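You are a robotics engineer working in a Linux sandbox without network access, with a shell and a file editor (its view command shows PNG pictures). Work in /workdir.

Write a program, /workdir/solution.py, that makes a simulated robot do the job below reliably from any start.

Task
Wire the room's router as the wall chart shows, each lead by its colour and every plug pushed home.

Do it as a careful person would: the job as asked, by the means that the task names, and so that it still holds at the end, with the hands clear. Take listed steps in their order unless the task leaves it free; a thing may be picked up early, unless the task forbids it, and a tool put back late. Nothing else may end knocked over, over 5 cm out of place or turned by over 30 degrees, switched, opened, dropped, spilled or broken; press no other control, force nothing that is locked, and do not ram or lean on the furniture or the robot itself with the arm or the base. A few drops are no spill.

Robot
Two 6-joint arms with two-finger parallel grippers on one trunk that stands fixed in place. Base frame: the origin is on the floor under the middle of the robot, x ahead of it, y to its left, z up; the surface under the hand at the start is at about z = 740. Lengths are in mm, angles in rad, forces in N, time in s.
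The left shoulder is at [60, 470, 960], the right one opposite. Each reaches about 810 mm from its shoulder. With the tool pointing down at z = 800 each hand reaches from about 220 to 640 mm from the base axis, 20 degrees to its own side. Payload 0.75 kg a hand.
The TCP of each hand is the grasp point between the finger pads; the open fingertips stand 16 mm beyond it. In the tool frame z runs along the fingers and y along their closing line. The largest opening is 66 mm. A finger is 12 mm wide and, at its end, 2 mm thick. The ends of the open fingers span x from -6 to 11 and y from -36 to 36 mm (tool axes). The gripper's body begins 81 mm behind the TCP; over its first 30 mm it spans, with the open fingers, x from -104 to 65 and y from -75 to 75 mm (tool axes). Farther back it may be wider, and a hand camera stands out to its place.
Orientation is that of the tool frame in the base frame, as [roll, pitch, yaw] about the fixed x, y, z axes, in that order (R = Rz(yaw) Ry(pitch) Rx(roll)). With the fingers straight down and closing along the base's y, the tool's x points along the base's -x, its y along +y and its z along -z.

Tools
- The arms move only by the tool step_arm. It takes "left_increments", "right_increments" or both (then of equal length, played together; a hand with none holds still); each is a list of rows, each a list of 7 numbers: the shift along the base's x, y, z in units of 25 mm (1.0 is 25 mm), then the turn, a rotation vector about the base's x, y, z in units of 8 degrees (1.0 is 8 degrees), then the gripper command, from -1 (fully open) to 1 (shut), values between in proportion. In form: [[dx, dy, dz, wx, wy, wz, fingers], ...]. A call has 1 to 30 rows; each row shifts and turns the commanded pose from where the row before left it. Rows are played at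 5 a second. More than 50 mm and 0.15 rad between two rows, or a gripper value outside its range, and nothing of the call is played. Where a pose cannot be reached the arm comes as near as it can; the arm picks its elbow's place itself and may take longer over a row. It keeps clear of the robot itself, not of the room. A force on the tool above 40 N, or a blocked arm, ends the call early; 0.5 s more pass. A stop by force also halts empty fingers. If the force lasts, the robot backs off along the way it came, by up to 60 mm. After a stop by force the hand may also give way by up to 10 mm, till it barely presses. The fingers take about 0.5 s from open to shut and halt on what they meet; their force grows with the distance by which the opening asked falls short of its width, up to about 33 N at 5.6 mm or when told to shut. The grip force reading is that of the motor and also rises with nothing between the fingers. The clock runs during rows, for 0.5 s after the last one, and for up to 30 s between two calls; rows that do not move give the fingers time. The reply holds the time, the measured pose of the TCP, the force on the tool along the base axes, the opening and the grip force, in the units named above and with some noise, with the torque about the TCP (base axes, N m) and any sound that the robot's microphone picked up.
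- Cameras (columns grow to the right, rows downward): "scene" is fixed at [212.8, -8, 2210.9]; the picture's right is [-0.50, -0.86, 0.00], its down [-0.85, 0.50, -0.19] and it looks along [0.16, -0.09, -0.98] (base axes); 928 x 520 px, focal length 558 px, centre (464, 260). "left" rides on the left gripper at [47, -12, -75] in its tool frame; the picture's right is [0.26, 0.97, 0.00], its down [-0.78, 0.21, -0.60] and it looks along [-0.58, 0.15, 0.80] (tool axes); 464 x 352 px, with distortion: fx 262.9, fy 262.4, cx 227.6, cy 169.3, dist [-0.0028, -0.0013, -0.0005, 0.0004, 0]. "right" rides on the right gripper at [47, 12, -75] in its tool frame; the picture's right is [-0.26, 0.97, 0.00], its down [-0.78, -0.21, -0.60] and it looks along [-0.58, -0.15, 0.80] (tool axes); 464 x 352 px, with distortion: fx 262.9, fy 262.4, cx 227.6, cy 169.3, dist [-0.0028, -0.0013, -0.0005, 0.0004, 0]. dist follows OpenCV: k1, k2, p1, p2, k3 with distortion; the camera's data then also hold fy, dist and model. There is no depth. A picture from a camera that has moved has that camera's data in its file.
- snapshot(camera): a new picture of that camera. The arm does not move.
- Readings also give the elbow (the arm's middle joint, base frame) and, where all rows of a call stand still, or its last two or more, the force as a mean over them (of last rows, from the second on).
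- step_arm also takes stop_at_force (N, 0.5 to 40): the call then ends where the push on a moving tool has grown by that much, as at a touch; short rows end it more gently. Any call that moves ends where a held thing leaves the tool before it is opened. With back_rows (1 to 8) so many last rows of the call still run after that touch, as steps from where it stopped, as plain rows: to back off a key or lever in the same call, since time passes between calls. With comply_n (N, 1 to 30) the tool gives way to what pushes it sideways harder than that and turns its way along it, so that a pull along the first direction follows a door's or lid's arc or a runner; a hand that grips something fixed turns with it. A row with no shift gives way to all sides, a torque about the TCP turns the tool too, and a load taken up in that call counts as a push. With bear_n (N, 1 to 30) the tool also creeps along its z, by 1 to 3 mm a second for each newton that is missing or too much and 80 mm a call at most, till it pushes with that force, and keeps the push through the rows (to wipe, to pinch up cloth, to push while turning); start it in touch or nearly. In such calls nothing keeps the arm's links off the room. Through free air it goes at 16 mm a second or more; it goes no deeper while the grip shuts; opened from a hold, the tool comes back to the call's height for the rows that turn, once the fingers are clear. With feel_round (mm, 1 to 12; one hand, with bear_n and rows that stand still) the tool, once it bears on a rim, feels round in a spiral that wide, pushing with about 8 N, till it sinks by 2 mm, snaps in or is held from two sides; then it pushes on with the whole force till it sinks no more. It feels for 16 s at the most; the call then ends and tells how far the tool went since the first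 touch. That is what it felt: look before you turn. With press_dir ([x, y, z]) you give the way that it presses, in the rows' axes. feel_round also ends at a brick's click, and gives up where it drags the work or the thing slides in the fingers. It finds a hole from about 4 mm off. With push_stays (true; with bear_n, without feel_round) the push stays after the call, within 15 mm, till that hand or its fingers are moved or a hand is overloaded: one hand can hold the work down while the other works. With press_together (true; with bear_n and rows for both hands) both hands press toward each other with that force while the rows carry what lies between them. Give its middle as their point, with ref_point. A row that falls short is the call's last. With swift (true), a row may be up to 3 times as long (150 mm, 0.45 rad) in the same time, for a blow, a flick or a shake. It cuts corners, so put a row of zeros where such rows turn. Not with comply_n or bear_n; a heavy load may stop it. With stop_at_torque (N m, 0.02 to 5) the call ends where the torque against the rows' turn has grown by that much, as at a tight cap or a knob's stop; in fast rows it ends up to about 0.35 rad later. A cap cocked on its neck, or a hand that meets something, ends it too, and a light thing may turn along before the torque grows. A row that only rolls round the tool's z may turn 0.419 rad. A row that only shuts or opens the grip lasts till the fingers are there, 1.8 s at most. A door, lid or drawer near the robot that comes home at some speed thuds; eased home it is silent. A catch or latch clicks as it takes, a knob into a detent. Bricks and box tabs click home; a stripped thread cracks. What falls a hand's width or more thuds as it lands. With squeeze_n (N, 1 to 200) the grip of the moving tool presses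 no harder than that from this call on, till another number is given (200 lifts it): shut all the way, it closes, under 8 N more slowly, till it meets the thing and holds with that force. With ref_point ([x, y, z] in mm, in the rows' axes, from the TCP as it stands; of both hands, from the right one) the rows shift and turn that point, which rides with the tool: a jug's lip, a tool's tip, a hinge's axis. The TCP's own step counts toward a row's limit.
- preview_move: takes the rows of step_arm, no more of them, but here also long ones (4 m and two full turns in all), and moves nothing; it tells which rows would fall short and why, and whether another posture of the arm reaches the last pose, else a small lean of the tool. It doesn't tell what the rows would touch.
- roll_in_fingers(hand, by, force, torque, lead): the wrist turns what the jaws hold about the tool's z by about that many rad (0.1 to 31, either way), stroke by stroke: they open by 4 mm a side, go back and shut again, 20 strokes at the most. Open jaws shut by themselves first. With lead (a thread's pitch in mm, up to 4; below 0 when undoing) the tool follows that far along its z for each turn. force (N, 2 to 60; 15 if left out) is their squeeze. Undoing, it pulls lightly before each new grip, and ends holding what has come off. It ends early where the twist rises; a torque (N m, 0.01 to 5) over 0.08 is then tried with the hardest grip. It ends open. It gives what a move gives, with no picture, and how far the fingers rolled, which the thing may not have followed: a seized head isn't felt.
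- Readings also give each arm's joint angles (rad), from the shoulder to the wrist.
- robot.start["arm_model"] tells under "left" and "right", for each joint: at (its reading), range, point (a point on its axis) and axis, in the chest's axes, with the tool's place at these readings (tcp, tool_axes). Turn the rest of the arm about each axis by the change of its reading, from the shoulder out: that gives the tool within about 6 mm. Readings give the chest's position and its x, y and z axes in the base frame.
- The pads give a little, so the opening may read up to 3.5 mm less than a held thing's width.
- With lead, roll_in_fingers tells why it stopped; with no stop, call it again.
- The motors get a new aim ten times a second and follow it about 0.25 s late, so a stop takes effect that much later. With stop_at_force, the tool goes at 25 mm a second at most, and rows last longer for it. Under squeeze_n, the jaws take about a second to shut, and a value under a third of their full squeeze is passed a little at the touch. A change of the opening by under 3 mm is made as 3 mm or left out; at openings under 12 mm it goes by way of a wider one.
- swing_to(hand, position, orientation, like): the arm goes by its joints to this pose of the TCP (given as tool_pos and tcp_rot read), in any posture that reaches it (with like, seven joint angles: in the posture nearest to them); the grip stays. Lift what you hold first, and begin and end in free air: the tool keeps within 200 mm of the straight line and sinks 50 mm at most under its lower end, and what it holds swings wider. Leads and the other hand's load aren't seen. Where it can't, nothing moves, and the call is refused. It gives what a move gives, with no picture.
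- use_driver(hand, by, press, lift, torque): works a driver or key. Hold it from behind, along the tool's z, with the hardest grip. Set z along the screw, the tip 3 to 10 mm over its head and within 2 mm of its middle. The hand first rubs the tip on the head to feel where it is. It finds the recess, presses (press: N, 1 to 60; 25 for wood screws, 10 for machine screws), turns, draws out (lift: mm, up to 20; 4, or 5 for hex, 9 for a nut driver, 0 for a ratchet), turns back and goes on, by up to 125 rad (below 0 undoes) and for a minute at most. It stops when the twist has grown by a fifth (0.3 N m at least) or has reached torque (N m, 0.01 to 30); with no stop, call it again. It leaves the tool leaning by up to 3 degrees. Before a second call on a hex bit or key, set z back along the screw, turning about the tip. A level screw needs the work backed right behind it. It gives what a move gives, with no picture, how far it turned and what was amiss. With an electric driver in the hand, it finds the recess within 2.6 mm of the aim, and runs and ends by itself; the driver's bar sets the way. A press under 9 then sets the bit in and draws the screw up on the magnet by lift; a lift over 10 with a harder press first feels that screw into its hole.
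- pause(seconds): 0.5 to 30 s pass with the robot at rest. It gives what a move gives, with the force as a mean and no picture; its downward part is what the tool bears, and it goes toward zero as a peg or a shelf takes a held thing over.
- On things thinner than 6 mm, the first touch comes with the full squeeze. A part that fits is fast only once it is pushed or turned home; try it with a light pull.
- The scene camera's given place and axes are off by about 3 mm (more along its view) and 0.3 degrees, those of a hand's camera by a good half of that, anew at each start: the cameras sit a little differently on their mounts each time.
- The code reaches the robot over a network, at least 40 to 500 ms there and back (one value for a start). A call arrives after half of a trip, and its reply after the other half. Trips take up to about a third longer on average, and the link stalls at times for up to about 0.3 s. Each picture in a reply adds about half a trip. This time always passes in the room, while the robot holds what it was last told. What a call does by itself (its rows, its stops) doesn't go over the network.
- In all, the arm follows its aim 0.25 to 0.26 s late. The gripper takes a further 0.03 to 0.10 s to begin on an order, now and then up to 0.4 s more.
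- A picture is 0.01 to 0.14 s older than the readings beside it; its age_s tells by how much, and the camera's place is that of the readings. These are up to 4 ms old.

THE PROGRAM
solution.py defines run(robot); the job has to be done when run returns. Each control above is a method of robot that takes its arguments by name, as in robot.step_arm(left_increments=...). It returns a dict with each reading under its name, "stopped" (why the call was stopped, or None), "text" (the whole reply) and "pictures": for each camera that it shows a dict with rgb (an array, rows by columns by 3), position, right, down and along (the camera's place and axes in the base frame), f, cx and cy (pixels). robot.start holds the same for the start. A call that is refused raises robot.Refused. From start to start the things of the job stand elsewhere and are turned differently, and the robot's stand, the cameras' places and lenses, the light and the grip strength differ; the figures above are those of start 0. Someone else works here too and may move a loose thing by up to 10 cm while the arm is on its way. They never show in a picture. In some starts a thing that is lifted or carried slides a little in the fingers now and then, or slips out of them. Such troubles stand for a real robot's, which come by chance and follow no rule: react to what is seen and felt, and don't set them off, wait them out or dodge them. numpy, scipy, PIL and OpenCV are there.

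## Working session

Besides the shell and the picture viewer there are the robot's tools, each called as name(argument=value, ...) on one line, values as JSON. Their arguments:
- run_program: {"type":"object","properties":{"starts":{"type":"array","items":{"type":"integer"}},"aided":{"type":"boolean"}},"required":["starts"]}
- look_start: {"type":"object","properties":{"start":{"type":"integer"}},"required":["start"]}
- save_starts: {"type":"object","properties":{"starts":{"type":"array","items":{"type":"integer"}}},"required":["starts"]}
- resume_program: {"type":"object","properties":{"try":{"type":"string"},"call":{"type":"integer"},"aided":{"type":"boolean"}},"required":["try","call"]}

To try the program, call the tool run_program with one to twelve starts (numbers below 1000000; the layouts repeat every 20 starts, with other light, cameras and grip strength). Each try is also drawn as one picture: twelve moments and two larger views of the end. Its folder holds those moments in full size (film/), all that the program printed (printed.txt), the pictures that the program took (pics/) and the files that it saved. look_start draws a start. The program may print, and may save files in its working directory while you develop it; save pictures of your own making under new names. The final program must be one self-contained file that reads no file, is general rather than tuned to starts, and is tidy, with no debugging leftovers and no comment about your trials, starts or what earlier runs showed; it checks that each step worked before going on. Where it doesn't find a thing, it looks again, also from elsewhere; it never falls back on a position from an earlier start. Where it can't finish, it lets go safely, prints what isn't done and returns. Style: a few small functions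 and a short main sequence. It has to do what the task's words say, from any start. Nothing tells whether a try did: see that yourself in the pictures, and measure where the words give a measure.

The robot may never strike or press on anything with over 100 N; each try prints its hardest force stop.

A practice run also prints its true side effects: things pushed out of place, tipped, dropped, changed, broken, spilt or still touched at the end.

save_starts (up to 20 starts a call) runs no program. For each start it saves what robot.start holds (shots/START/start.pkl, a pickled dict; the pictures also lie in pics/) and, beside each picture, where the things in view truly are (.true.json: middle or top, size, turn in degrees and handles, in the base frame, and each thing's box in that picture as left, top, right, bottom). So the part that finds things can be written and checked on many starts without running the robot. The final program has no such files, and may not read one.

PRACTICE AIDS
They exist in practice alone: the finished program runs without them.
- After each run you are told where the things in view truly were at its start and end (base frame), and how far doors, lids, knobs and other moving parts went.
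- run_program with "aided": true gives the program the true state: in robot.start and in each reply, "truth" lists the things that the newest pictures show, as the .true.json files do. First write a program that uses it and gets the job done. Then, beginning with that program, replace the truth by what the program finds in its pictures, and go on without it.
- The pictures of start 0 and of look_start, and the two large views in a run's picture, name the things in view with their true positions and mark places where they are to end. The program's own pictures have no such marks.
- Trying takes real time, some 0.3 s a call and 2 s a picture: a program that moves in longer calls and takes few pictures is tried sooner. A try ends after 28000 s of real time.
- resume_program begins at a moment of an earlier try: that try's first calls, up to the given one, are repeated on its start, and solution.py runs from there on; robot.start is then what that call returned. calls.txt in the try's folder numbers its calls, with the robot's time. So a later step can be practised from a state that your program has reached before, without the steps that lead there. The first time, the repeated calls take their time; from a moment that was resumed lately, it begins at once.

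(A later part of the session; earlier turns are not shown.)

run_program(starts=[3000,3001,3002,3003,3004,3005,3006,3007,3008,3009,3010,3011])

```text
start 3000: the program ran to its end; ended at 1117 s after 686 calls; force stops 0; side effects: none; picture: runs/029_start3000/film.png
truly, at the start (base frame, mm): blue lead middle [310.0, -274.0, 744.0]; blue plug middle [447.0, -223.0, 747.0], turned -88.0 degrees; blue plug middle [419.0, -339.0, 747.0], turned -92.0 degrees; black lead middle [329.0, -70.0, 743.0]; black plug middle [457.0, -27.0, 747.0], turned -98.0 degrees; black plug middle [441.0, -146.0, 747.0], turned -98.0 degrees; green lead middle [362.0, 180.0, 743.0]; green plug middle [492.0, 225.0, 747.0], turned -97.0 degrees; green plug middle [478.0, 106.0, 747.0], turned -97.0 degrees; yellow lead middle [282.0, -398.0, 744.0]; yellow plug middle [405.0, -387.0, 747.0], turned -116.0 degrees; yellow plug middle [388.0, -503.0, 747.0], turned -115.0 degrees
truly, at the end (base frame, mm): blue lead middle [402.0, 49.0, 754.0]; blue plug middle [512.0, 180.0, 768.0], turned -90.0 degrees; blue plug middle [511.0, -81.0, 768.0], turned -90.0 degrees; black lead middle [393.0, -43.0, 752.0]; black plug middle [510.0, 50.0, 768.0], turned -90.0 degrees; black plug middle [510.0, -137.0, 768.0], turned -90.0 degrees; green lead middle [393.0, -285.0, 753.0]; green plug middle [512.0, -193.0, 768.0], turned -90.0 degrees; green plug middle [512.0, -380.0, 768.0], turned -90.0 degrees; yellow lead middle [405.0, -387.0, 752.0]; yellow plug middle [511.0, -249.0, 768.0], turned -90.0 degrees; yellow plug middle [512.0, -525.0, 768.0], turned -90.0 degrees

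start 3001: the program ran to its end; ended at 1143 s after 662 calls; force stops 0; side effects: none; picture: runs/029_start3001/film.png
truly, at the start (base frame, mm): blue lead middle [313.0, -125.0, 743.0]; blue plug middle [417.0, -50.0, 747.0], turned -72.0 degrees; blue plug middle [453.0, -164.0, 747.0], turned -72.0 degrees; black lead middle [363.0, 163.0, 743.0]; black plug middle [497.0, 182.0, 747.0], turned -108.0 degrees; black plug middle [460.0, 68.0, 747.0], turned -108.0 degrees; green lead middle [259.0, 244.0, 744.0]; green plug middle [389.0, 287.0, 747.0], turned -97.0 degrees; green plug middle [375.0, 168.0, 747.0], turned -99.0 degrees; yellow lead middle [304.0, -308.0, 743.0]; yellow plug middle [378.0, -192.0, 747.0], turned -58.0 degrees; yellow plug middle [441.0, -293.0, 747.0], turned -58.0 degrees
truly, at the end (base frame, mm): blue lead middle [402.0, 259.0, 754.0]; blue plug middle [511.0, 380.0, 768.0], turned -90.0 degrees; blue plug middle [511.0, 119.0, 768.0], turned -90.0 degrees; black lead middle [393.0, 157.0, 751.0]; black plug middle [510.0, 250.0, 768.0], turned -90.0 degrees; black plug middle [510.0, 63.0, 768.0], turned -90.0 degrees; green lead middle [393.0, -86.0, 753.0]; green plug middle [511.0, 7.0, 768.0], turned -90.0 degrees; green plug middle [512.0, -180.0, 768.0], turned -90.0 degrees; yellow lead middle [405.0, -187.0, 752.0]; yellow plug middle [511.0, -49.0, 768.0], turned -90.0 degrees; yellow plug middle [512.0, -325.0, 768.0], turned -90.0 degrees

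start 3002: the program ran to its end; ended at 1142 s after 639 calls; force stops 0; side effects: none; picture: runs/029_start3002/film.png
truly, at the start (base frame, mm): blue lead middle [343.0, -210.0, 743.0]; blue plug middle [438.0, -111.0, 747.0], turned -70.0 degrees; blue plug middle [480.0, -223.0, 747.0], turned -70.0 degrees; black lead middle [367.0, 26.0, 743.0]; black plug middle [480.0, 99.0, 747.0], turned -86.0 degrees; black plug middle [495.0, -20.0, 747.0], turned -83.0 degrees; green lead middle [256.0, 135.0, 743.0]; green plug middle [376.0, 202.0, 747.0], turned -87.0 degrees; green plug middle [383.0, 80.0, 747.0], turned -89.0 degrees; yellow lead middle [367.0, -366.0, 743.0]; yellow plug middle [490.0, -307.0, 747.0], turned -90.0 degrees; yellow plug middle [490.0, -427.0, 747.0], turned -90.0 degrees
truly, at the end (base frame, mm): blue lead middle [402.0, 148.0, 755.0]; blue plug middle [512.0, 280.0, 768.0], turned -90.0 degrees; blue plug middle [512.0, 19.0, 768.0], turned -90.0 degrees; black lead middle [393.0, 58.0, 751.0]; black plug middle [510.0, 150.0, 768.0], turned -90.0 degrees; black plug middle [510.0, -37.0, 767.0], turned -90.0 degrees; green lead middle [392.0, -185.0, 753.0]; green plug middle [511.0, -93.0, 768.0], turned -90.0 degrees; green plug middle [511.0, -280.0, 768.0], turned -90.0 degrees; yellow lead middle [405.0, -286.0, 752.0]; yellow plug middle [511.0, -149.0, 768.0], turned -90.0 degrees; yellow plug middle [511.0, -425.0, 768.0], turned -90.0 degrees

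start 3003: the program ran to its end; ended at 1174 s after 642 calls; force stops 0; side effects: none; picture: runs/029_start3003/film.png
truly, at the start (base frame, mm): blue lead middle [297.0, -202.0, 743.0]; blue plug middle [429.0, -162.0, 747.0], turned -99.0 degrees; blue plug middle [410.0, -280.0, 747.0], turned -99.0 degrees; black lead middle [264.0, -23.0, 743.0]; black plug middle [378.0, 52.0, 747.0], turned -83.0 degrees; black plug middle [392.0, -67.0, 747.0], turned -83.0 degrees; green lead middle [355.0, 359.0, 743.0]; green plug middle [492.0, 354.0, 747.0], turned -118.0 degrees; green plug middle [436.0, 248.0, 747.0], turned -118.0 degrees; yellow lead middle [300.0, -422.0, 743.0]; yellow plug middle [403.0, -331.0, 747.0], turned -75.0 degrees; yellow plug middle [435.0, -447.0, 747.0], turned -75.0 degrees
truly, at the end (base frame, mm): blue lead middle [402.0, 149.0, 754.0]; blue plug middle [512.0, 280.0, 768.0], turned -90.0 degrees; blue plug middle [512.0, 19.0, 768.0], turned -90.0 degrees; black lead middle [393.0, 57.0, 751.0]; black plug middle [510.0, 150.0, 768.0], turned -89.0 degrees; black plug middle [510.0, -37.0, 768.0], turned -90.0 degrees; green lead middle [392.0, -189.0, 752.0]; green plug middle [511.0, -93.0, 768.0], turned -90.0 degrees; green plug middle [511.0, -280.0, 768.0], turned -90.0 degrees; yellow lead middle [405.0, -286.0, 752.0]; yellow plug middle [511.0, -149.0, 768.0], turned -90.0 degrees; yellow plug middle [511.0, -425.0, 768.0], turned -90.0 degrees

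start 3004: the program ran to its end; ended at 1119 s after 583 calls; force stops 0; side effects: none; picture: runs/029_start3004/film.png
truly, at the start (base frame, mm): blue lead middle [317.0, -94.0, 743.0]; blue plug middle [423.0, -7.0, 747.0], turned -77.0 degrees; blue plug middle [451.0, -124.0, 747.0], turned -77.0 degrees; black lead middle [301.0, 111.0, 743.0]; black plug middle [408.0, 195.0, 747.0], turned -78.0 degrees; black plug middle [433.0, 78.0, 747.0], turned -78.0 degrees; green lead middle [358.0, 402.0, 743.0]; green plug middle [495.0, 408.0, 747.0], turned -113.0 degrees; green plug middle [447.0, 298.0, 747.0], turned -113.0 degrees; yellow lead middle [268.0, -290.0, 743.0]; yellow plug middle [366.0, -194.0, 747.0], turned -72.0 degrees; yellow plug middle [404.0, -308.0, 747.0], turned -72.0 degrees
truly, at the end (base frame, mm): blue lead middle [402.0, 248.0, 754.0]; blue plug middle [512.0, 380.0, 768.0], turned -90.0 degrees; blue plug middle [512.0, 119.0, 768.0], turned -90.0 degrees; black lead middle [393.0, 158.0, 752.0]; black plug middle [510.0, 250.0, 768.0], turned -90.0 degrees; black plug middle [510.0, 63.0, 768.0], turned -90.0 degrees; green lead middle [392.0, -85.0, 753.0]; green plug middle [511.0, 7.0, 768.0], turned -90.0 degrees; green plug middle [511.0, -180.0, 768.0], turned -90.0 degrees; yellow lead middle [405.0, -187.0, 752.0]; yellow plug middle [511.0, -49.0, 768.0], turned -90.0 degrees; yellow plug middle [511.0, -325.0, 768.0], turned -90.0 degrees

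start 3005: the program ran to its end; ended at 1281 s after 646 calls; force stops 0; side effects: none; picture: runs/029_start3005/film.png
truly, at the start (base frame, mm): blue lead middle [326.0, -190.0, 743.0]; blue plug middle [442.0, -117.0, 747.0], turned -84.0 degrees; blue plug middle [456.0, -236.0, 747.0], turned -84.0 degrees; black lead middle [333.0, -26.0, 743.0]; black plug middle [394.0, 95.0, 747.0], turned -53.0 degrees; black plug middle [466.0, 0.0, 747.0], turned -53.0 degrees; green lead middle [285.0, 343.0, 743.0]; green plug middle [422.0, 335.0, 747.0], turned -119.0 degrees; green plug middle [363.0, 230.0, 747.0], turned -119.0 degrees; yellow lead middle [358.0, -334.0, 743.0]; yellow plug middle [495.0, -321.0, 747.0], turned -110.0 degrees; yellow plug middle [453.0, -433.0, 747.0], turned -110.0 degrees
truly, at the end (base frame, mm): blue lead middle [402.0, 198.0, 754.0]; blue plug middle [512.0, 330.0, 768.0], turned -90.0 degrees; blue plug middle [512.0, 69.0, 768.0], turned -90.0 degrees; black lead middle [393.0, 107.0, 752.0]; black plug middle [510.0, 200.0, 768.0], turned -90.0 degrees; black plug middle [510.0, 13.0, 768.0], turned -90.0 degrees; green lead middle [392.0, -136.0, 752.0]; green plug middle [511.0, -43.0, 768.0], turned -90.0 degrees; green plug middle [511.0, -230.0, 768.0], turned -90.0 degrees; yellow lead middle [405.0, -237.0, 752.0]; yellow plug middle [511.0, -99.0, 768.0], turned -90.0 degrees; yellow plug middle [511.0, -375.0, 768.0], turned -90.0 degrees

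start 3006: the program ran to its end; ended at 1145 s after 675 calls; force stops 0; side effects: none; picture: runs/029_start3006/film.png
truly, at the start (base frame, mm): blue lead middle [305.0, -139.0, 743.0]; blue plug middle [422.0, -67.0, 747.0], turned -84.0 degrees; blue plug middle [434.0, -186.0, 747.0], turned -84.0 degrees; black lead middle [283.0, 174.0, 743.0]; black plug middle [416.0, 203.0, 747.0], turned -104.0 degrees; black plug middle [387.0, 86.0, 747.0], turned -104.0 degrees; green lead middle [368.0, 168.0, 744.0]; green plug middle [443.0, 273.0, 747.0], turned -55.0 degrees; green plug middle [511.0, 175.0, 747.0], turned -55.0 degrees; yellow lead middle [349.0, -318.0, 743.0]; yellow plug middle [469.0, -252.0, 747.0], turned -87.0 degrees; yellow plug middle [475.0, -372.0, 747.0], turned -87.0 degrees
truly, at the end (base frame, mm): blue lead middle [402.0, 248.0, 754.0]; blue plug middle [512.0, 380.0, 768.0], turned -90.0 degrees; blue plug middle [511.0, 119.0, 768.0], turned -90.0 degrees; black lead middle [393.0, 155.0, 752.0]; black plug middle [510.0, 250.0, 768.0], turned -90.0 degrees; black plug middle [510.0, 63.0, 768.0], turned -90.0 degrees; green lead middle [394.0, -73.0, 753.0]; green plug middle [511.0, 7.0, 768.0], turned -90.0 degrees; green plug middle [512.0, -180.0, 768.0], turned -90.0 degrees; yellow lead middle [405.0, -187.0, 752.0]; yellow plug middle [512.0, -49.0, 768.0], turned -90.0 degrees; yellow plug middle [512.0, -325.0, 768.0], turned -90.0 degrees

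start 3007: the program ran to its end; ended at 1392 s after 723 calls; force stops 0; side effects: none; picture: runs/029_start3007/film.png
truly, at the start (base frame, mm): blue lead middle [295.0, -171.0, 743.0]; blue plug middle [407.0, -92.0, 747.0], turned -81.0 degrees; blue plug middle [426.0, -210.0, 747.0], turned -81.0 degrees; black lead middle [311.0, 43.0, 744.0]; black plug middle [418.0, 119.0, 747.0], turned -84.0 degrees; black plug middle [444.0, 1.0, 747.0], turned -83.0 degrees; green lead middle [266.0, 156.0, 743.0]; green plug middle [403.0, 167.0, 747.0], turned -112.0 degrees; green plug middle [356.0, 52.0, 747.0], turned -111.0 degrees; yellow lead middle [359.0, -446.0, 743.0]; yellow plug middle [454.0, -347.0, 747.0], turned -70.0 degrees; yellow plug middle [495.0, -459.0, 747.0], turned -70.0 degrees
truly, at the end (base frame, mm): blue lead middle [402.0, 148.0, 754.0]; blue plug middle [512.0, 280.0, 768.0], turned -90.0 degrees; blue plug middle [512.0, 19.0, 768.0], turned -90.0 degrees; black lead middle [393.0, 58.0, 752.0]; black plug middle [510.0, 150.0, 768.0], turned -90.0 degrees; green lead middle [392.0, -190.0, 753.0]; green plug middle [511.0, -93.0, 768.0], turned -90.0 degrees; green plug middle [511.0, -280.0, 768.0], turned -90.0 degrees; yellow lead middle [405.0, -287.0, 752.0]; yellow plug middle [511.0, -149.0, 768.0], turned -90.0 degrees; yellow plug middle [511.0, -425.0, 768.0], turned -90.0 degrees

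start 3008: the program ran to its end; ended at 1100 s after 637 calls; force stops 0; side effects: none; picture: runs/029_start3008/film.png
truly, at the start (base frame, mm): blue lead middle [352.0, -252.0, 743.0]; blue plug middle [442.0, -148.0, 747.0], turned -67.0 degrees; blue plug middle [489.0, -259.0, 747.0], turned -67.0 degrees; black lead middle [254.0, -23.0, 743.0]; black plug middle [353.0, 68.0, 747.0], turned -74.0 degrees; black plug middle [387.0, -47.0, 747.0], turned -74.0 degrees; green lead middle [312.0, 206.0, 743.0]; green plug middle [385.0, 322.0, 747.0], turned -58.0 degrees; green plug middle [449.0, 221.0, 747.0], turned -58.0 degrees; yellow lead middle [263.0, -412.0, 743.0]; yellow plug middle [377.0, -334.0, 747.0], turned -81.0 degrees; yellow plug middle [395.0, -452.0, 747.0], turned -81.0 degrees
truly, at the end (base frame, mm): blue lead middle [402.0, 149.0, 755.0]; blue plug middle [512.0, 280.0, 768.0], turned -90.0 degrees; blue plug middle [511.0, 19.0, 768.0], turned -91.0 degrees; black lead middle [393.0, 58.0, 752.0]; black plug middle [510.0, 150.0, 768.0], turned -90.0 degrees; green lead middle [392.0, -185.0, 753.0]; green plug middle [511.0, -93.0, 768.0], turned -90.0 degrees; green plug middle [511.0, -280.0, 768.0], turned -90.0 degrees; yellow lead middle [405.0, -287.0, 752.0]; yellow plug middle [511.0, -149.0, 768.0], turned -90.0 degrees; yellow plug middle [511.0, -425.0, 768.0], turned -90.0 degrees

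start 3009: the program ran to its end; ended at 1062 s after 638 calls; force stops 0; side effects: none; picture: runs/029_start3009/film.png
truly, at the start (base frame, mm): blue lead middle [295.0, -191.0, 744.0]; blue plug middle [384.0, -87.0, 747.0], turned -66.0 degrees; blue plug middle [433.0, -197.0, 747.0], turned -67.0 degrees; black lead middle [345.0, -24.0, 743.0]; black plug middle [411.0, 92.0, 747.0], turned -54.0 degrees; black plug middle [481.0, -5.0, 747.0], turned -54.0 degrees; green lead middle [285.0, 279.0, 743.0]; green plug middle [421.0, 265.0, 747.0], turned -121.0 degrees; green plug middle [359.0, 163.0, 747.0], turned -121.0 degrees; yellow lead middle [380.0, -219.0, 743.0]; yellow plug middle [515.0, -196.0, 747.0], turned -106.0 degrees; yellow plug middle [481.0, -312.0, 747.0], turned -106.0 degrees
truly, at the end (base frame, mm): blue lead middle [402.0, 149.0, 755.0]; blue plug middle [511.0, 280.0, 769.0], turned -90.0 degrees; blue plug middle [511.0, 19.0, 768.0], turned -90.0 degrees; black lead middle [392.0, 60.0, 752.0]; black plug middle [510.0, 150.0, 768.0], turned -90.0 degrees; black plug middle [510.0, -37.0, 768.0], turned -90.0 degrees; green lead middle [392.0, -185.0, 753.0]; green plug middle [511.0, -93.0, 768.0], turned -90.0 degrees; green plug middle [511.0, -280.0, 768.0], turned -90.0 degrees; yellow lead middle [405.0, -287.0, 752.0]; yellow plug middle [511.0, -149.0, 768.0], turned -90.0 degrees; yellow plug middle [511.0, -425.0, 768.0], turned -90.0 degrees

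start 3010: the program ran to its end; ended at 1003 s after 611 calls; force stops 0; side effects: none; picture: runs/029_start3010/film.png
truly, at the start (base frame, mm): blue lead middle [332.0, -121.0, 743.0]; blue plug middle [469.0, -115.0, 747.0], turned -113.0 degrees; blue plug middle [422.0, -225.0, 747.0], turned -113.0 degrees; black lead middle [348.0, 141.0, 743.0]; black plug middle [476.0, 190.0, 747.0], turned -92.0 degrees; black plug middle [462.0, 72.0, 747.0], turned -95.0 degrees; green lead middle [334.0, 282.0, 743.0]; green plug middle [437.0, 370.0, 747.0], turned -73.0 degrees; green plug middle [470.0, 255.0, 747.0], turned -78.0 degrees; yellow lead middle [336.0, -346.0, 743.0]; yellow plug middle [455.0, -277.0, 747.0], turned -86.0 degrees; yellow plug middle [464.0, -397.0, 747.0], turned -86.0 degrees
truly, at the end (base frame, mm): blue lead middle [402.0, 198.0, 754.0]; blue plug middle [512.0, 330.0, 768.0], turned -90.0 degrees; blue plug middle [512.0, 69.0, 768.0], turned -90.0 degrees; black lead middle [393.0, 107.0, 752.0]; black plug middle [510.0, 200.0, 768.0], turned -90.0 degrees; black plug middle [510.0, 13.0, 768.0], turned -90.0 degrees; green lead middle [392.0, -135.0, 752.0]; green plug middle [512.0, -43.0, 768.0], turned -90.0 degrees; green plug middle [511.0, -230.0, 768.0], turned -90.0 degrees; yellow lead middle [405.0, -238.0, 752.0]; yellow plug middle [511.0, -99.0, 768.0], turned -90.0 degrees; yellow plug middle [511.0, -375.0, 768.0], turned -90.0 degrees

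start 3011: the program ran to its end; ended at 1187 s after 604 calls; force stops 0; side effects: none; picture: runs/029_start3011/film.png
truly, at the start (base frame, mm): blue lead middle [304.0, -58.0, 744.0]; blue plug middle [418.0, 21.0, 747.0], turned -81.0 degrees; blue plug middle [435.0, -98.0, 747.0], turned -81.0 degrees; black lead middle [325.0, 6.0, 744.0]; black plug middle [442.0, 75.0, 747.0], turned -85.0 degrees; black plug middle [452.0, -44.0, 747.0], turned -85.0 degrees; green lead middle [256.0, 339.0, 743.0]; green plug middle [372.0, 412.0, 747.0], turned -84.0 degrees; green plug middle [385.0, 293.0, 747.0], turned -84.0 degrees; yellow lead middle [360.0, -168.0, 743.0]; yellow plug middle [494.0, -140.0, 747.0], turned -105.0 degrees; yellow plug middle [465.0, -257.0, 747.0], turned -105.0 degrees
truly, at the end (base frame, mm): blue lead middle [402.0, 248.0, 754.0]; blue plug middle [512.0, 380.0, 768.0], turned -90.0 degrees; blue plug middle [512.0, 119.0, 768.0], turned -90.0 degrees; black lead middle [393.0, 158.0, 752.0]; black plug middle [510.0, 250.0, 768.0], turned -90.0 degrees; black plug middle [510.0, 63.0, 768.0], turned -90.0 degrees; green lead middle [393.0, -85.0, 753.0]; green plug middle [512.0, 7.0, 768.0], turned -90.0 degrees; green plug middle [511.0, -180.0, 768.0], turned -90.0 degrees; yellow lead middle [405.0, -187.0, 752.0]; yellow plug middle [511.0, -49.0, 768.0], turned -90.0 degrees; yellow plug middle [511.0, -325.0, 768.0], turned -90.0 degrees
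```

```bash
cd /workdir; cat dev/last.py; tail -n 20 runs/029_start*/printed.txt; python dev/last.py 029 3007 3008
```

```text
# last.py RUN start... : the last eight pictures that the program took, one row per start
import sys,glob,cv2,numpy as np
rows=[]
for s in sys.argv[2:]:
    fs=sorted(glob.glob(f'runs/{sys.argv[1]}_start{s}/pics/*.png'))[-8:]
    ims=[]
    for f in fs:
        im=cv2.imread(f)[::-1,::-1]; h,w=im.shape[:2]
        im=im[110:330,w//2-100:w//2+100].astype(np.float32); im=(255*(im/max(im.max(),1))**.7).astype(np.uint8).copy()
        cv2.putText(im,f'{s} '+f.split('/')[-1][:5],(2,14),0,.45,(0,255,255),1); ims.append(im)
    rows.append(np.hstack(ims))
cv2.imwrite('view/last.png',np.vstack(rows))
==> runs/029_start3000/printed.txt <==

==> runs/029_start3001/printed.txt <==

==> runs/029_start3002/printed.txt <==

==> runs/029_start3003/printed.txt <==

==> runs/029_start3004/printed.txt <==

==> runs/029_start3005/printed.txt <==

==> runs/029_start3006/printed.txt <==

==> runs/029_start3007/printed.txt <==

==> runs/029_start3008/printed.txt <==

==> runs/029_start3009/printed.txt <==

==> runs/029_start3010/printed.txt <==

==> runs/029_start3011/printed.txt <==
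```

View /workdir/view/last.png

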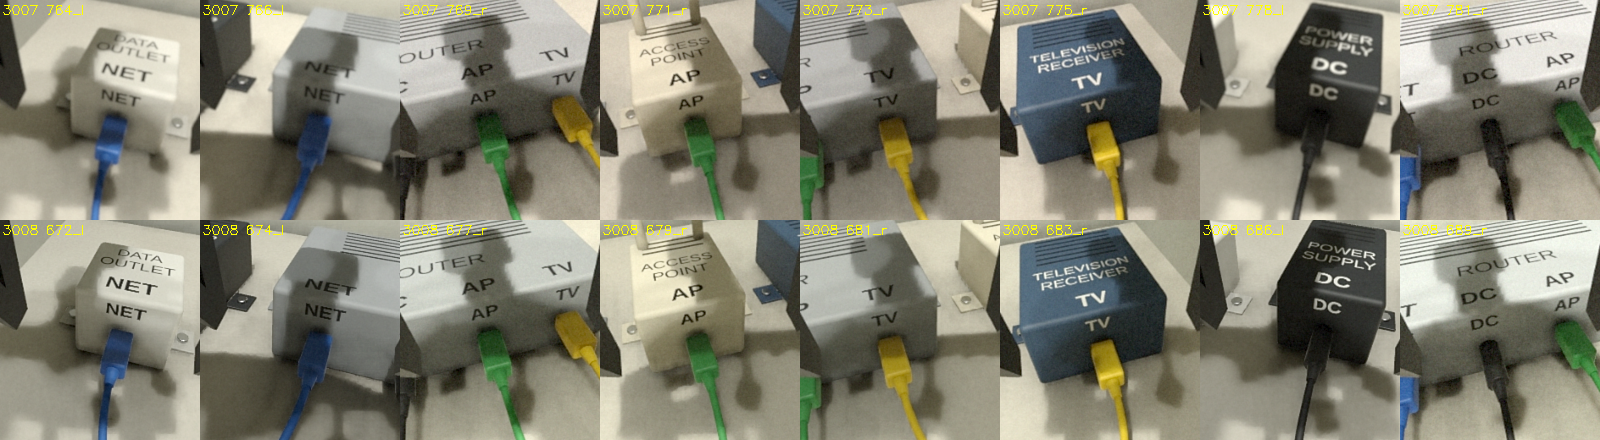

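run_program(starts=[3012,3013,3014,3015,3016,3017,3018,3019,3027,3034,3038,3039])

```text
start 3012: the program ran to its end; ended at 981 s after 598 calls; force stops 0; side effects: none; picture: runs/030_start3012/film.png
truly, at the start (base frame, mm): blue lead middle [338.0, -89.0, 743.0]; blue plug middle [448.0, -7.0, 747.0], turned -80.0 degrees; blue plug middle [470.0, -125.0, 747.0], turned -80.0 degrees; black lead middle [277.0, 176.0, 743.0]; black plug middle [410.0, 150.0, 747.0], turned -127.0 degrees; black plug middle [338.0, 54.0, 747.0], turned -127.0 degrees; green lead middle [297.0, 380.0, 743.0]; green plug middle [430.0, 414.0, 747.0], turned -101.0 degrees; green plug middle [406.0, 297.0, 747.0], turned -101.0 degrees; yellow lead middle [306.0, -315.0, 743.0]; yellow plug middle [400.0, -215.0, 747.0], turned -69.0 degrees; yellow plug middle [442.0, -327.0, 747.0], turned -69.0 degrees
truly, at the end (base frame, mm): blue lead middle [402.0, 249.0, 754.0]; blue plug middle [512.0, 380.0, 768.0], turned -90.0 degrees; blue plug middle [512.0, 119.0, 768.0], turned -90.0 degrees; black lead middle [393.0, 158.0, 752.0]; black plug middle [510.0, 250.0, 768.0], turned -90.0 degrees; black plug middle [510.0, 63.0, 768.0], turned -90.0 degrees; green lead middle [393.0, -86.0, 753.0]; green plug middle [511.0, 7.0, 768.0], turned -90.0 degrees; green plug middle [511.0, -180.0, 768.0], turned -90.0 degrees; yellow lead middle [405.0, -187.0, 752.0]; yellow plug middle [511.0, -49.0, 768.0], turned -90.0 degrees; yellow plug middle [511.0, -325.0, 768.0], turned -90.0 degrees

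start 3013: the program ran to its end; ended at 1170 s after 622 calls; force stops 0; side effects: none; picture: runs/030_start3013/film.png
truly, at the start (base frame, mm): blue lead middle [371.0, -211.0, 744.0]; blue plug middle [462.0, -102.0, 747.0], turned -62.0 degrees; blue plug middle [505.0, -215.0, 747.0], turned -66.0 degrees; black lead middle [323.0, 1.0, 743.0]; black plug middle [442.0, 66.0, 747.0], turned -88.0 degrees; black plug middle [447.0, -54.0, 747.0], turned -88.0 degrees; green lead middle [356.0, 289.0, 743.0]; green plug middle [483.0, 342.0, 747.0], turned -93.0 degrees; green plug middle [476.0, 222.0, 747.0], turned -93.0 degrees; yellow lead middle [292.0, -195.0, 743.0]; yellow plug middle [423.0, -204.0, 747.0], turned -123.0 degrees; yellow plug middle [377.0, -307.0, 747.0], turned -116.0 degrees
truly, at the end (base frame, mm): blue lead middle [402.0, 149.0, 754.0]; blue plug middle [512.0, 280.0, 768.0], turned -90.0 degrees; blue plug middle [512.0, 19.0, 768.0], turned -90.0 degrees; black lead middle [393.0, 58.0, 751.0]; black plug middle [510.0, 150.0, 767.0], turned -91.0 degrees; black plug middle [510.0, -37.0, 768.0], turned -90.0 degrees; green lead middle [392.0, -188.0, 752.0]; green plug middle [511.0, -93.0, 768.0], turned -90.0 degrees; green plug middle [511.0, -280.0, 768.0], turned -90.0 degrees; yellow lead middle [405.0, -286.0, 752.0]; yellow plug middle [511.0, -149.0, 768.0], turned -90.0 degrees; yellow plug middle [511.0, -425.0, 768.0], turned -90.0 degrees

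start 3014: the program ran to its end; ended at 1067 s after 639 calls; force stops 0; side effects: none; picture: runs/030_start3014/film.png
truly, at the start (base frame, mm): blue lead middle [347.0, -227.0, 743.0]; blue plug middle [437.0, -123.0, 747.0], turned -67.0 degrees; blue plug middle [484.0, -233.0, 747.0], turned -67.0 degrees; black lead middle [273.0, 56.0, 743.0]; black plug middle [404.0, 89.0, 747.0], turned -102.0 degrees; black plug middle [379.0, -28.0, 747.0], turned -102.0 degrees; green lead middle [346.0, 73.0, 744.0]; green plug middle [431.0, 181.0, 747.0], turned -65.0 degrees; green plug middle [484.0, 72.0, 747.0], turned -64.0 degrees; yellow lead middle [298.0, -405.0, 743.0]; yellow plug middle [399.0, -311.0, 747.0], turned -73.0 degrees; yellow plug middle [434.0, -426.0, 747.0], turned -73.0 degrees
truly, at the end (base frame, mm): blue lead middle [402.0, 148.0, 754.0]; blue plug middle [512.0, 280.0, 768.0], turned -90.0 degrees; blue plug middle [511.0, 19.0, 768.0], turned -90.0 degrees; black lead middle [393.0, 58.0, 752.0]; black plug middle [510.0, 150.0, 768.0], turned -90.0 degrees; black plug middle [510.0, -37.0, 768.0], turned -90.0 degrees; green lead middle [393.0, -186.0, 753.0]; green plug middle [511.0, -93.0, 768.0], turned -90.0 degrees; green plug middle [512.0, -280.0, 768.0], turned -90.0 degrees; yellow lead middle [405.0, -286.0, 752.0]; yellow plug middle [512.0, -149.0, 768.0], turned -90.0 degrees; yellow plug middle [512.0, -425.0, 768.0], turned -90.0 degrees

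start 3015: the program ran to its end; ended at 1202 s after 621 calls; force stops 0; side effects: none; picture: runs/030_start3015/film.png
truly, at the start (base frame, mm): blue lead middle [341.0, -184.0, 743.0]; blue plug middle [472.0, -142.0, 747.0], turned -98.0 degrees; blue plug middle [455.0, -260.0, 747.0], turned -98.0 degrees; black lead middle [301.0, 38.0, 743.0]; black plug middle [415.0, 113.0, 747.0], turned -83.0 degrees; black plug middle [430.0, -6.0, 747.0], turned -83.0 degrees; green lead middle [265.0, 272.0, 743.0]; green plug middle [393.0, 320.0, 747.0], turned -95.0 degrees; green plug middle [383.0, 201.0, 747.0], turned -95.0 degrees; yellow lead middle [290.0, -448.0, 743.0]; yellow plug middle [389.0, -353.0, 747.0], turned -72.0 degrees; yellow plug middle [426.0, -468.0, 747.0], turned -72.0 degrees
truly, at the end (base frame, mm): blue lead middle [402.0, 148.0, 754.0]; blue plug middle [512.0, 280.0, 768.0], turned -90.0 degrees; blue plug middle [512.0, 19.0, 768.0], turned -90.0 degrees; black lead middle [393.0, 57.0, 752.0]; black plug middle [510.0, 150.0, 768.0], turned -90.0 degrees; black plug middle [510.0, -37.0, 768.0], turned -90.0 degrees; green lead middle [392.0, -185.0, 753.0]; green plug middle [511.0, -93.0, 768.0], turned -90.0 degrees; green plug middle [511.0, -280.0, 768.0], turned -90.0 degrees; yellow lead middle [405.0, -287.0, 752.0]; yellow plug middle [511.0, -149.0, 768.0], turned -90.0 degrees; yellow plug middle [511.0, -425.0, 768.0], turned -90.0 degrees

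start 3016: the program ran to its end; ended at 1351 s after 669 calls; force stops 0; side effects: none; picture: runs/030_start3016/film.png
truly, at the start (base frame, mm): blue lead middle [304.0, -274.0, 743.0]; blue plug middle [388.0, -165.0, 747.0], turned -63.0 degrees; blue plug middle [442.0, -272.0, 747.0], turned -63.0 degrees; black lead middle [390.0, 6.0, 743.0]; black plug middle [524.0, -14.0, 747.0], turned -124.0 degrees; black plug middle [457.0, -114.0, 747.0], turned -126.0 degrees; green lead middle [309.0, -16.0, 744.0]; green plug middle [387.0, 99.0, 747.0], turned -58.0 degrees; green plug middle [442.0, -1.0, 747.0], turned -58.0 degrees; yellow lead middle [319.0, -454.0, 743.0]; yellow plug middle [447.0, -403.0, 747.0], turned -94.0 degrees; yellow plug middle [438.0, -523.0, 747.0], turned -94.0 degrees
truly, at the end (base frame, mm): blue lead middle [402.0, 48.0, 754.0]; blue plug middle [512.0, 180.0, 768.0], turned -90.0 degrees; blue plug middle [511.0, -81.0, 768.0], turned -90.0 degrees; black lead middle [393.0, -45.0, 752.0]; black plug middle [510.0, 50.0, 768.0], turned -90.0 degrees; black plug middle [510.0, -137.0, 768.0], turned -90.0 degrees; green lead middle [392.0, -285.0, 752.0]; green plug middle [511.0, -193.0, 768.0], turned -90.0 degrees; green plug middle [511.0, -380.0, 768.0], turned -90.0 degrees; yellow lead middle [405.0, -386.0, 752.0]; yellow plug middle [511.0, -249.0, 768.0], turned -90.0 degrees; yellow plug middle [511.0, -525.0, 768.0], turned -90.0 degrees

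start 3017: the program ran to its end; ended at 1365 s after 719 calls; force stops 0; side effects: none; picture: runs/030_start3017/film.png
truly, at the start (base frame, mm): blue lead middle [336.0, -28.0, 745.0]; blue plug middle [468.0, -42.0, 747.0], turned -120.0 degrees; blue plug middle [408.0, -146.0, 747.0], turned -120.0 degrees; black lead middle [285.0, 114.0, 743.0]; black plug middle [420.0, 127.0, 747.0], turned -110.0 degrees; black plug middle [378.0, 15.0, 747.0], turned -110.0 degrees; green lead middle [299.0, 380.0, 743.0]; green plug middle [435.0, 399.0, 747.0], turned -108.0 degrees; green plug middle [398.0, 285.0, 747.0], turned -108.0 degrees; yellow lead middle [350.0, -157.0, 743.0]; yellow plug middle [486.0, -175.0, 747.0], turned -124.0 degrees; yellow plug middle [420.0, -276.0, 747.0], turned -123.0 degrees
truly, at the end (base frame, mm): blue lead middle [403.0, 201.0, 755.0]; blue plug middle [512.0, 330.0, 768.0], turned -90.0 degrees; blue plug middle [512.0, 69.0, 768.0], turned -90.0 degrees; black lead middle [393.0, 108.0, 752.0]; black plug middle [510.0, 200.0, 768.0], turned -89.0 degrees; black plug middle [510.0, 13.0, 768.0], turned -91.0 degrees; green lead middle [393.0, -135.0, 752.0]; green plug middle [511.0, -43.0, 768.0], turned -90.0 degrees; green plug middle [512.0, -230.0, 768.0], turned -90.0 degrees; yellow lead middle [405.0, -237.0, 752.0]; yellow plug middle [511.0, -99.0, 768.0], turned -90.0 degrees; yellow plug middle [512.0, -375.0, 768.0], turned -90.0 degrees

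start 3018: the program ran to its end; ended at 1177 s after 713 calls; force stops 0; side effects: none; picture: runs/030_start3018/film.png
truly, at the start (base frame, mm): blue lead middle [278.0, -218.0, 744.0]; blue plug middle [399.0, -141.0, 747.0], turned -79.0 degrees; blue plug middle [401.0, -261.0, 747.0], turned -81.0 degrees; black lead middle [287.0, -14.0, 743.0]; black plug middle [398.0, 65.0, 747.0], turned -81.0 degrees; black plug middle [417.0, -54.0, 747.0], turned -81.0 degrees; green lead middle [302.0, 239.0, 743.0]; green plug middle [438.0, 258.0, 747.0], turned -108.0 degrees; green plug middle [401.0, 144.0, 747.0], turned -108.0 degrees; yellow lead middle [277.0, -348.0, 744.0]; yellow plug middle [402.0, -338.0, 747.0], turned -120.0 degrees; yellow plug middle [373.0, -465.0, 747.0], turned -117.0 degrees
truly, at the end (base frame, mm): blue lead middle [402.0, 149.0, 755.0]; blue plug middle [512.0, 280.0, 768.0], turned -90.0 degrees; blue plug middle [512.0, 19.0, 768.0], turned -90.0 degrees; black lead middle [393.0, 59.0, 752.0]; black plug middle [510.0, 150.0, 768.0], turned -90.0 degrees; black plug middle [510.0, -37.0, 768.0], turned -90.0 degrees; green lead middle [393.0, -188.0, 753.0]; green plug middle [511.0, -93.0, 768.0], turned -90.0 degrees; green plug middle [511.0, -280.0, 768.0], turned -90.0 degrees; yellow lead middle [405.0, -286.0, 752.0]; yellow plug middle [511.0, -149.0, 768.0], turned -90.0 degrees; yellow plug middle [511.0, -425.0, 768.0], turned -90.0 degrees

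start 3019: the program ran to its end; ended at 1030 s after 598 calls; force stops 0; side effects: none; picture: runs/030_start3019/film.png
truly, at the start (base frame, mm): blue lead middle [332.0, -289.0, 743.0]; blue plug middle [450.0, -218.0, 747.0], turned -85.0 degrees; blue plug middle [461.0, -337.0, 747.0], turned -85.0 degrees; black lead middle [344.0, -30.0, 743.0]; black plug middle [480.0, -18.0, 747.0], turned -111.0 degrees; black plug middle [436.0, -130.0, 747.0], turned -111.0 degrees; green lead middle [374.0, 284.0, 742.0]; green plug middle [509.0, 259.0, 747.0], turned -127.0 degrees; green plug middle [437.0, 162.0, 747.0], turned -127.0 degrees; yellow lead middle [333.0, -499.0, 743.0]; yellow plug middle [411.0, -386.0, 747.0], turned -60.0 degrees; yellow plug middle [470.0, -490.0, 747.0], turned -60.0 degrees
truly, at the end (base frame, mm): blue lead middle [402.0, 48.0, 754.0]; blue plug middle [512.0, 180.0, 768.0], turned -90.0 degrees; blue plug middle [511.0, -81.0, 768.0], turned -90.0 degrees; black lead middle [393.0, -44.0, 752.0]; black plug middle [510.0, 50.0, 768.0], turned -90.0 degrees; black plug middle [510.0, -137.0, 768.0], turned -90.0 degrees; green lead middle [392.0, -285.0, 752.0]; green plug middle [511.0, -193.0, 768.0], turned -90.0 degrees; green plug middle [511.0, -380.0, 768.0], turned -90.0 degrees; yellow lead middle [405.0, -386.0, 752.0]; yellow plug middle [511.0, -249.0, 768.0], turned -90.0 degrees; yellow plug middle [511.0, -525.0, 768.0], turned -90.0 degrees

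start 3027: the program ran to its end; ended at 1418 s after 787 calls; force stops 0; side effects: none; picture: runs/030_start3027/film.png
truly, at the start (base frame, mm): blue lead middle [295.0, -171.0, 743.0]; blue plug middle [407.0, -92.0, 747.0], turned -81.0 degrees; blue plug middle [426.0, -210.0, 747.0], turned -81.0 degrees; black lead middle [311.0, 43.0, 744.0]; black plug middle [418.0, 119.0, 747.0], turned -84.0 degrees; black plug middle [444.0, 1.0, 747.0], turned -83.0 degrees; green lead middle [266.0, 156.0, 743.0]; green plug middle [403.0, 167.0, 747.0], turned -112.0 degrees; green plug middle [356.0, 52.0, 747.0], turned -111.0 degrees; yellow lead middle [359.0, -446.0, 743.0]; yellow plug middle [454.0, -347.0, 747.0], turned -70.0 degrees; yellow plug middle [495.0, -459.0, 747.0], turned -70.0 degrees
truly, at the end (base frame, mm): blue lead middle [402.0, 148.0, 754.0]; blue plug middle [512.0, 280.0, 768.0], turned -90.0 degrees; blue plug middle [511.0, 19.0, 768.0], turned -90.0 degrees; black lead middle [393.0, 58.0, 752.0]; black plug middle [510.0, 150.0, 768.0], turned -90.0 degrees; green lead middle [392.0, -185.0, 753.0]; green plug middle [511.0, -93.0, 768.0], turned -90.0 degrees; green plug middle [511.0, -280.0, 768.0], turned -90.0 degrees; yellow lead middle [405.0, -287.0, 752.0]; yellow plug middle [511.0, -149.0, 768.0], turned -90.0 degrees; yellow plug middle [511.0, -425.0, 768.0], turned -90.0 degrees
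the right arm was stopped: stopped in row 8 (right hand): the held thing left the tool; the commanded pose is now the measured one

start 3034: the program ran to its end; ended at 1129 s after 670 calls; force stops 0; side effects: none; picture: runs/030_start3034/film.png
truly, at the start (base frame, mm): blue lead middle [347.0, -227.0, 743.0]; blue plug middle [437.0, -123.0, 747.0], turned -67.0 degrees; blue plug middle [484.0, -233.0, 747.0], turned -67.0 degrees; black lead middle [273.0, 56.0, 743.0]; black plug middle [404.0, 89.0, 747.0], turned -102.0 degrees; black plug middle [379.0, -28.0, 747.0], turned -102.0 degrees; green lead middle [346.0, 73.0, 744.0]; green plug middle [431.0, 181.0, 747.0], turned -65.0 degrees; green plug middle [484.0, 72.0, 747.0], turned -64.0 degrees; yellow lead middle [298.0, -405.0, 743.0]; yellow plug middle [399.0, -311.0, 747.0], turned -73.0 degrees; yellow plug middle [434.0, -426.0, 747.0], turned -73.0 degrees
truly, at the end (base frame, mm): blue lead middle [402.0, 148.0, 754.0]; blue plug middle [512.0, 280.0, 768.0], turned -90.0 degrees; blue plug middle [512.0, 19.0, 768.0], turned -90.0 degrees; black lead middle [393.0, 57.0, 752.0]; black plug middle [510.0, 150.0, 768.0], turned -90.0 degrees; black plug middle [510.0, -37.0, 768.0], turned -90.0 degrees; green lead middle [393.0, -186.0, 753.0]; green plug middle [511.0, -93.0, 768.0], turned -90.0 degrees; green plug middle [512.0, -280.0, 768.0], turned -90.0 degrees; yellow lead middle [405.0, -286.0, 752.0]; yellow plug middle [512.0, -149.0, 768.0], turned -90.0 degrees; yellow plug middle [512.0, -425.0, 768.0], turned -90.0 degrees

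start 3038: the program ran to its end; ended at 1342 s after 778 calls; force stops 0; side effects: none; picture: runs/030_start3038/film.png
truly, at the start (base frame, mm): blue lead middle [278.0, -218.0, 744.0]; blue plug middle [399.0, -141.0, 747.0], turned -79.0 degrees; blue plug middle [401.0, -261.0, 747.0], turned -81.0 degrees; black lead middle [287.0, -14.0, 743.0]; black plug middle [398.0, 65.0, 747.0], turned -81.0 degrees; black plug middle [417.0, -54.0, 747.0], turned -81.0 degrees; green lead middle [302.0, 239.0, 743.0]; green plug middle [438.0, 258.0, 747.0], turned -108.0 degrees; green plug middle [401.0, 144.0, 747.0], turned -108.0 degrees; yellow lead middle [277.0, -348.0, 744.0]; yellow plug middle [402.0, -338.0, 747.0], turned -120.0 degrees; yellow plug middle [373.0, -465.0, 747.0], turned -117.0 degrees
truly, at the end (base frame, mm): blue lead middle [402.0, 149.0, 754.0]; blue plug middle [512.0, 280.0, 768.0], turned -90.0 degrees; blue plug middle [511.0, 19.0, 768.0], turned -90.0 degrees; black lead middle [393.0, 58.0, 752.0]; black plug middle [510.0, 150.0, 768.0], turned -89.0 degrees; green lead middle [392.0, -189.0, 753.0]; green plug middle [511.0, -93.0, 768.0], turned -90.0 degrees; green plug middle [511.0, -280.0, 768.0], turned -90.0 degrees; yellow lead middle [405.0, -286.0, 752.0]; yellow plug middle [511.0, -149.0, 768.0], turned -90.0 degrees; yellow plug middle [511.0, -425.0, 768.0], turned -90.0 degrees

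start 3039: the program ran to its end; ended at 1056 s after 578 calls; force stops 0; side effects: none; picture: runs/030_start3039/film.png
truly, at the start (base frame, mm): blue lead middle [333.0, -289.0, 743.0]; blue plug middle [450.0, -218.0, 747.0], turned -85.0 degrees; blue plug middle [461.0, -337.0, 747.0], turned -85.0 degrees; black lead middle [344.0, -30.0, 743.0]; black plug middle [480.0, -18.0, 747.0], turned -111.0 degrees; black plug middle [436.0, -130.0, 747.0], turned -111.0 degrees; green lead middle [374.0, 284.0, 742.0]; green plug middle [509.0, 259.0, 747.0], turned -127.0 degrees; green plug middle [437.0, 162.0, 747.0], turned -127.0 degrees; yellow lead middle [333.0, -499.0, 743.0]; yellow plug middle [411.0, -386.0, 747.0], turned -60.0 degrees; yellow plug middle [470.0, -490.0, 747.0], turned -60.0 degrees
truly, at the end (base frame, mm): blue lead middle [402.0, 48.0, 754.0]; blue plug middle [511.0, 180.0, 768.0], turned -90.0 degrees; blue plug middle [511.0, -81.0, 768.0], turned -90.0 degrees; black lead middle [393.0, -42.0, 752.0]; black plug middle [509.0, 50.0, 768.0], turned -90.0 degrees; black plug middle [510.0, -137.0, 768.0], turned -90.0 degrees; green lead middle [393.0, -286.0, 753.0]; green plug middle [512.0, -193.0, 768.0], turned -90.0 degrees; green plug middle [512.0, -380.0, 768.0], turned -90.0 degrees; yellow lead middle [405.0, -386.0, 752.0]; yellow plug middle [512.0, -249.0, 768.0], turned -90.0 degrees; yellow plug middle [512.0, -525.0, 768.0], turned -90.0 degrees
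```

```bash
cd /workdir; tail -n 20 runs/030_start*/printed.txt | grep -v '^$'; python dev/last.py 030 3027 3038 3039; ls runs/030_start3039 runs/030_start3039/film; ls runs/030_start3039/pics | tail -8; grep -n -i "left the tool\|thud\|pop" runs/030_start3027/calls.txt | head; head -5 runs/030_start3027/calls.txt; cmp solution.py dev/final_v2.py && echo same
```

```text
==> runs/030_start3012/printed.txt <==
==> runs/030_start3013/printed.txt <==
==> runs/030_start3014/printed.txt <==
==> runs/030_start3015/printed.txt <==
==> runs/030_start3016/printed.txt <==
==> runs/030_start3017/printed.txt <==
==> runs/030_start3018/printed.txt <==
==> runs/030_start3019/printed.txt <==
==> runs/030_start3027/printed.txt <==
the right arm was stopped: stopped in row 8 (right hand): the held thing left the tool; the commanded pose is now the measured one
==> runs/030_start3034/printed.txt <==
==> runs/030_start3038/printed.txt <==
==> runs/030_start3039/printed.txt <==
runs/030_start3039:
calls.txt
film
film.png
pics
printed.txt
solution.py

runs/030_start3039/film:
00_0s.png
01_37s.png
02_73s.png
03_128s.png
04_203s.png
05_257s.png
06_358s.png
07_450s.png
08_619s.png
09_857s.png
10_953s.png
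11_1056s.png
620_right.json
620_right.png
622_right.json
622_right.png
625_left.json
625_left.png
628_right.json
628_right.png
1 2.0 s step_arm
2 4.5 s step_arm
3 4.7 s snapshot
4 6.9 s step_arm
5 7.1 s snapshot
same
```

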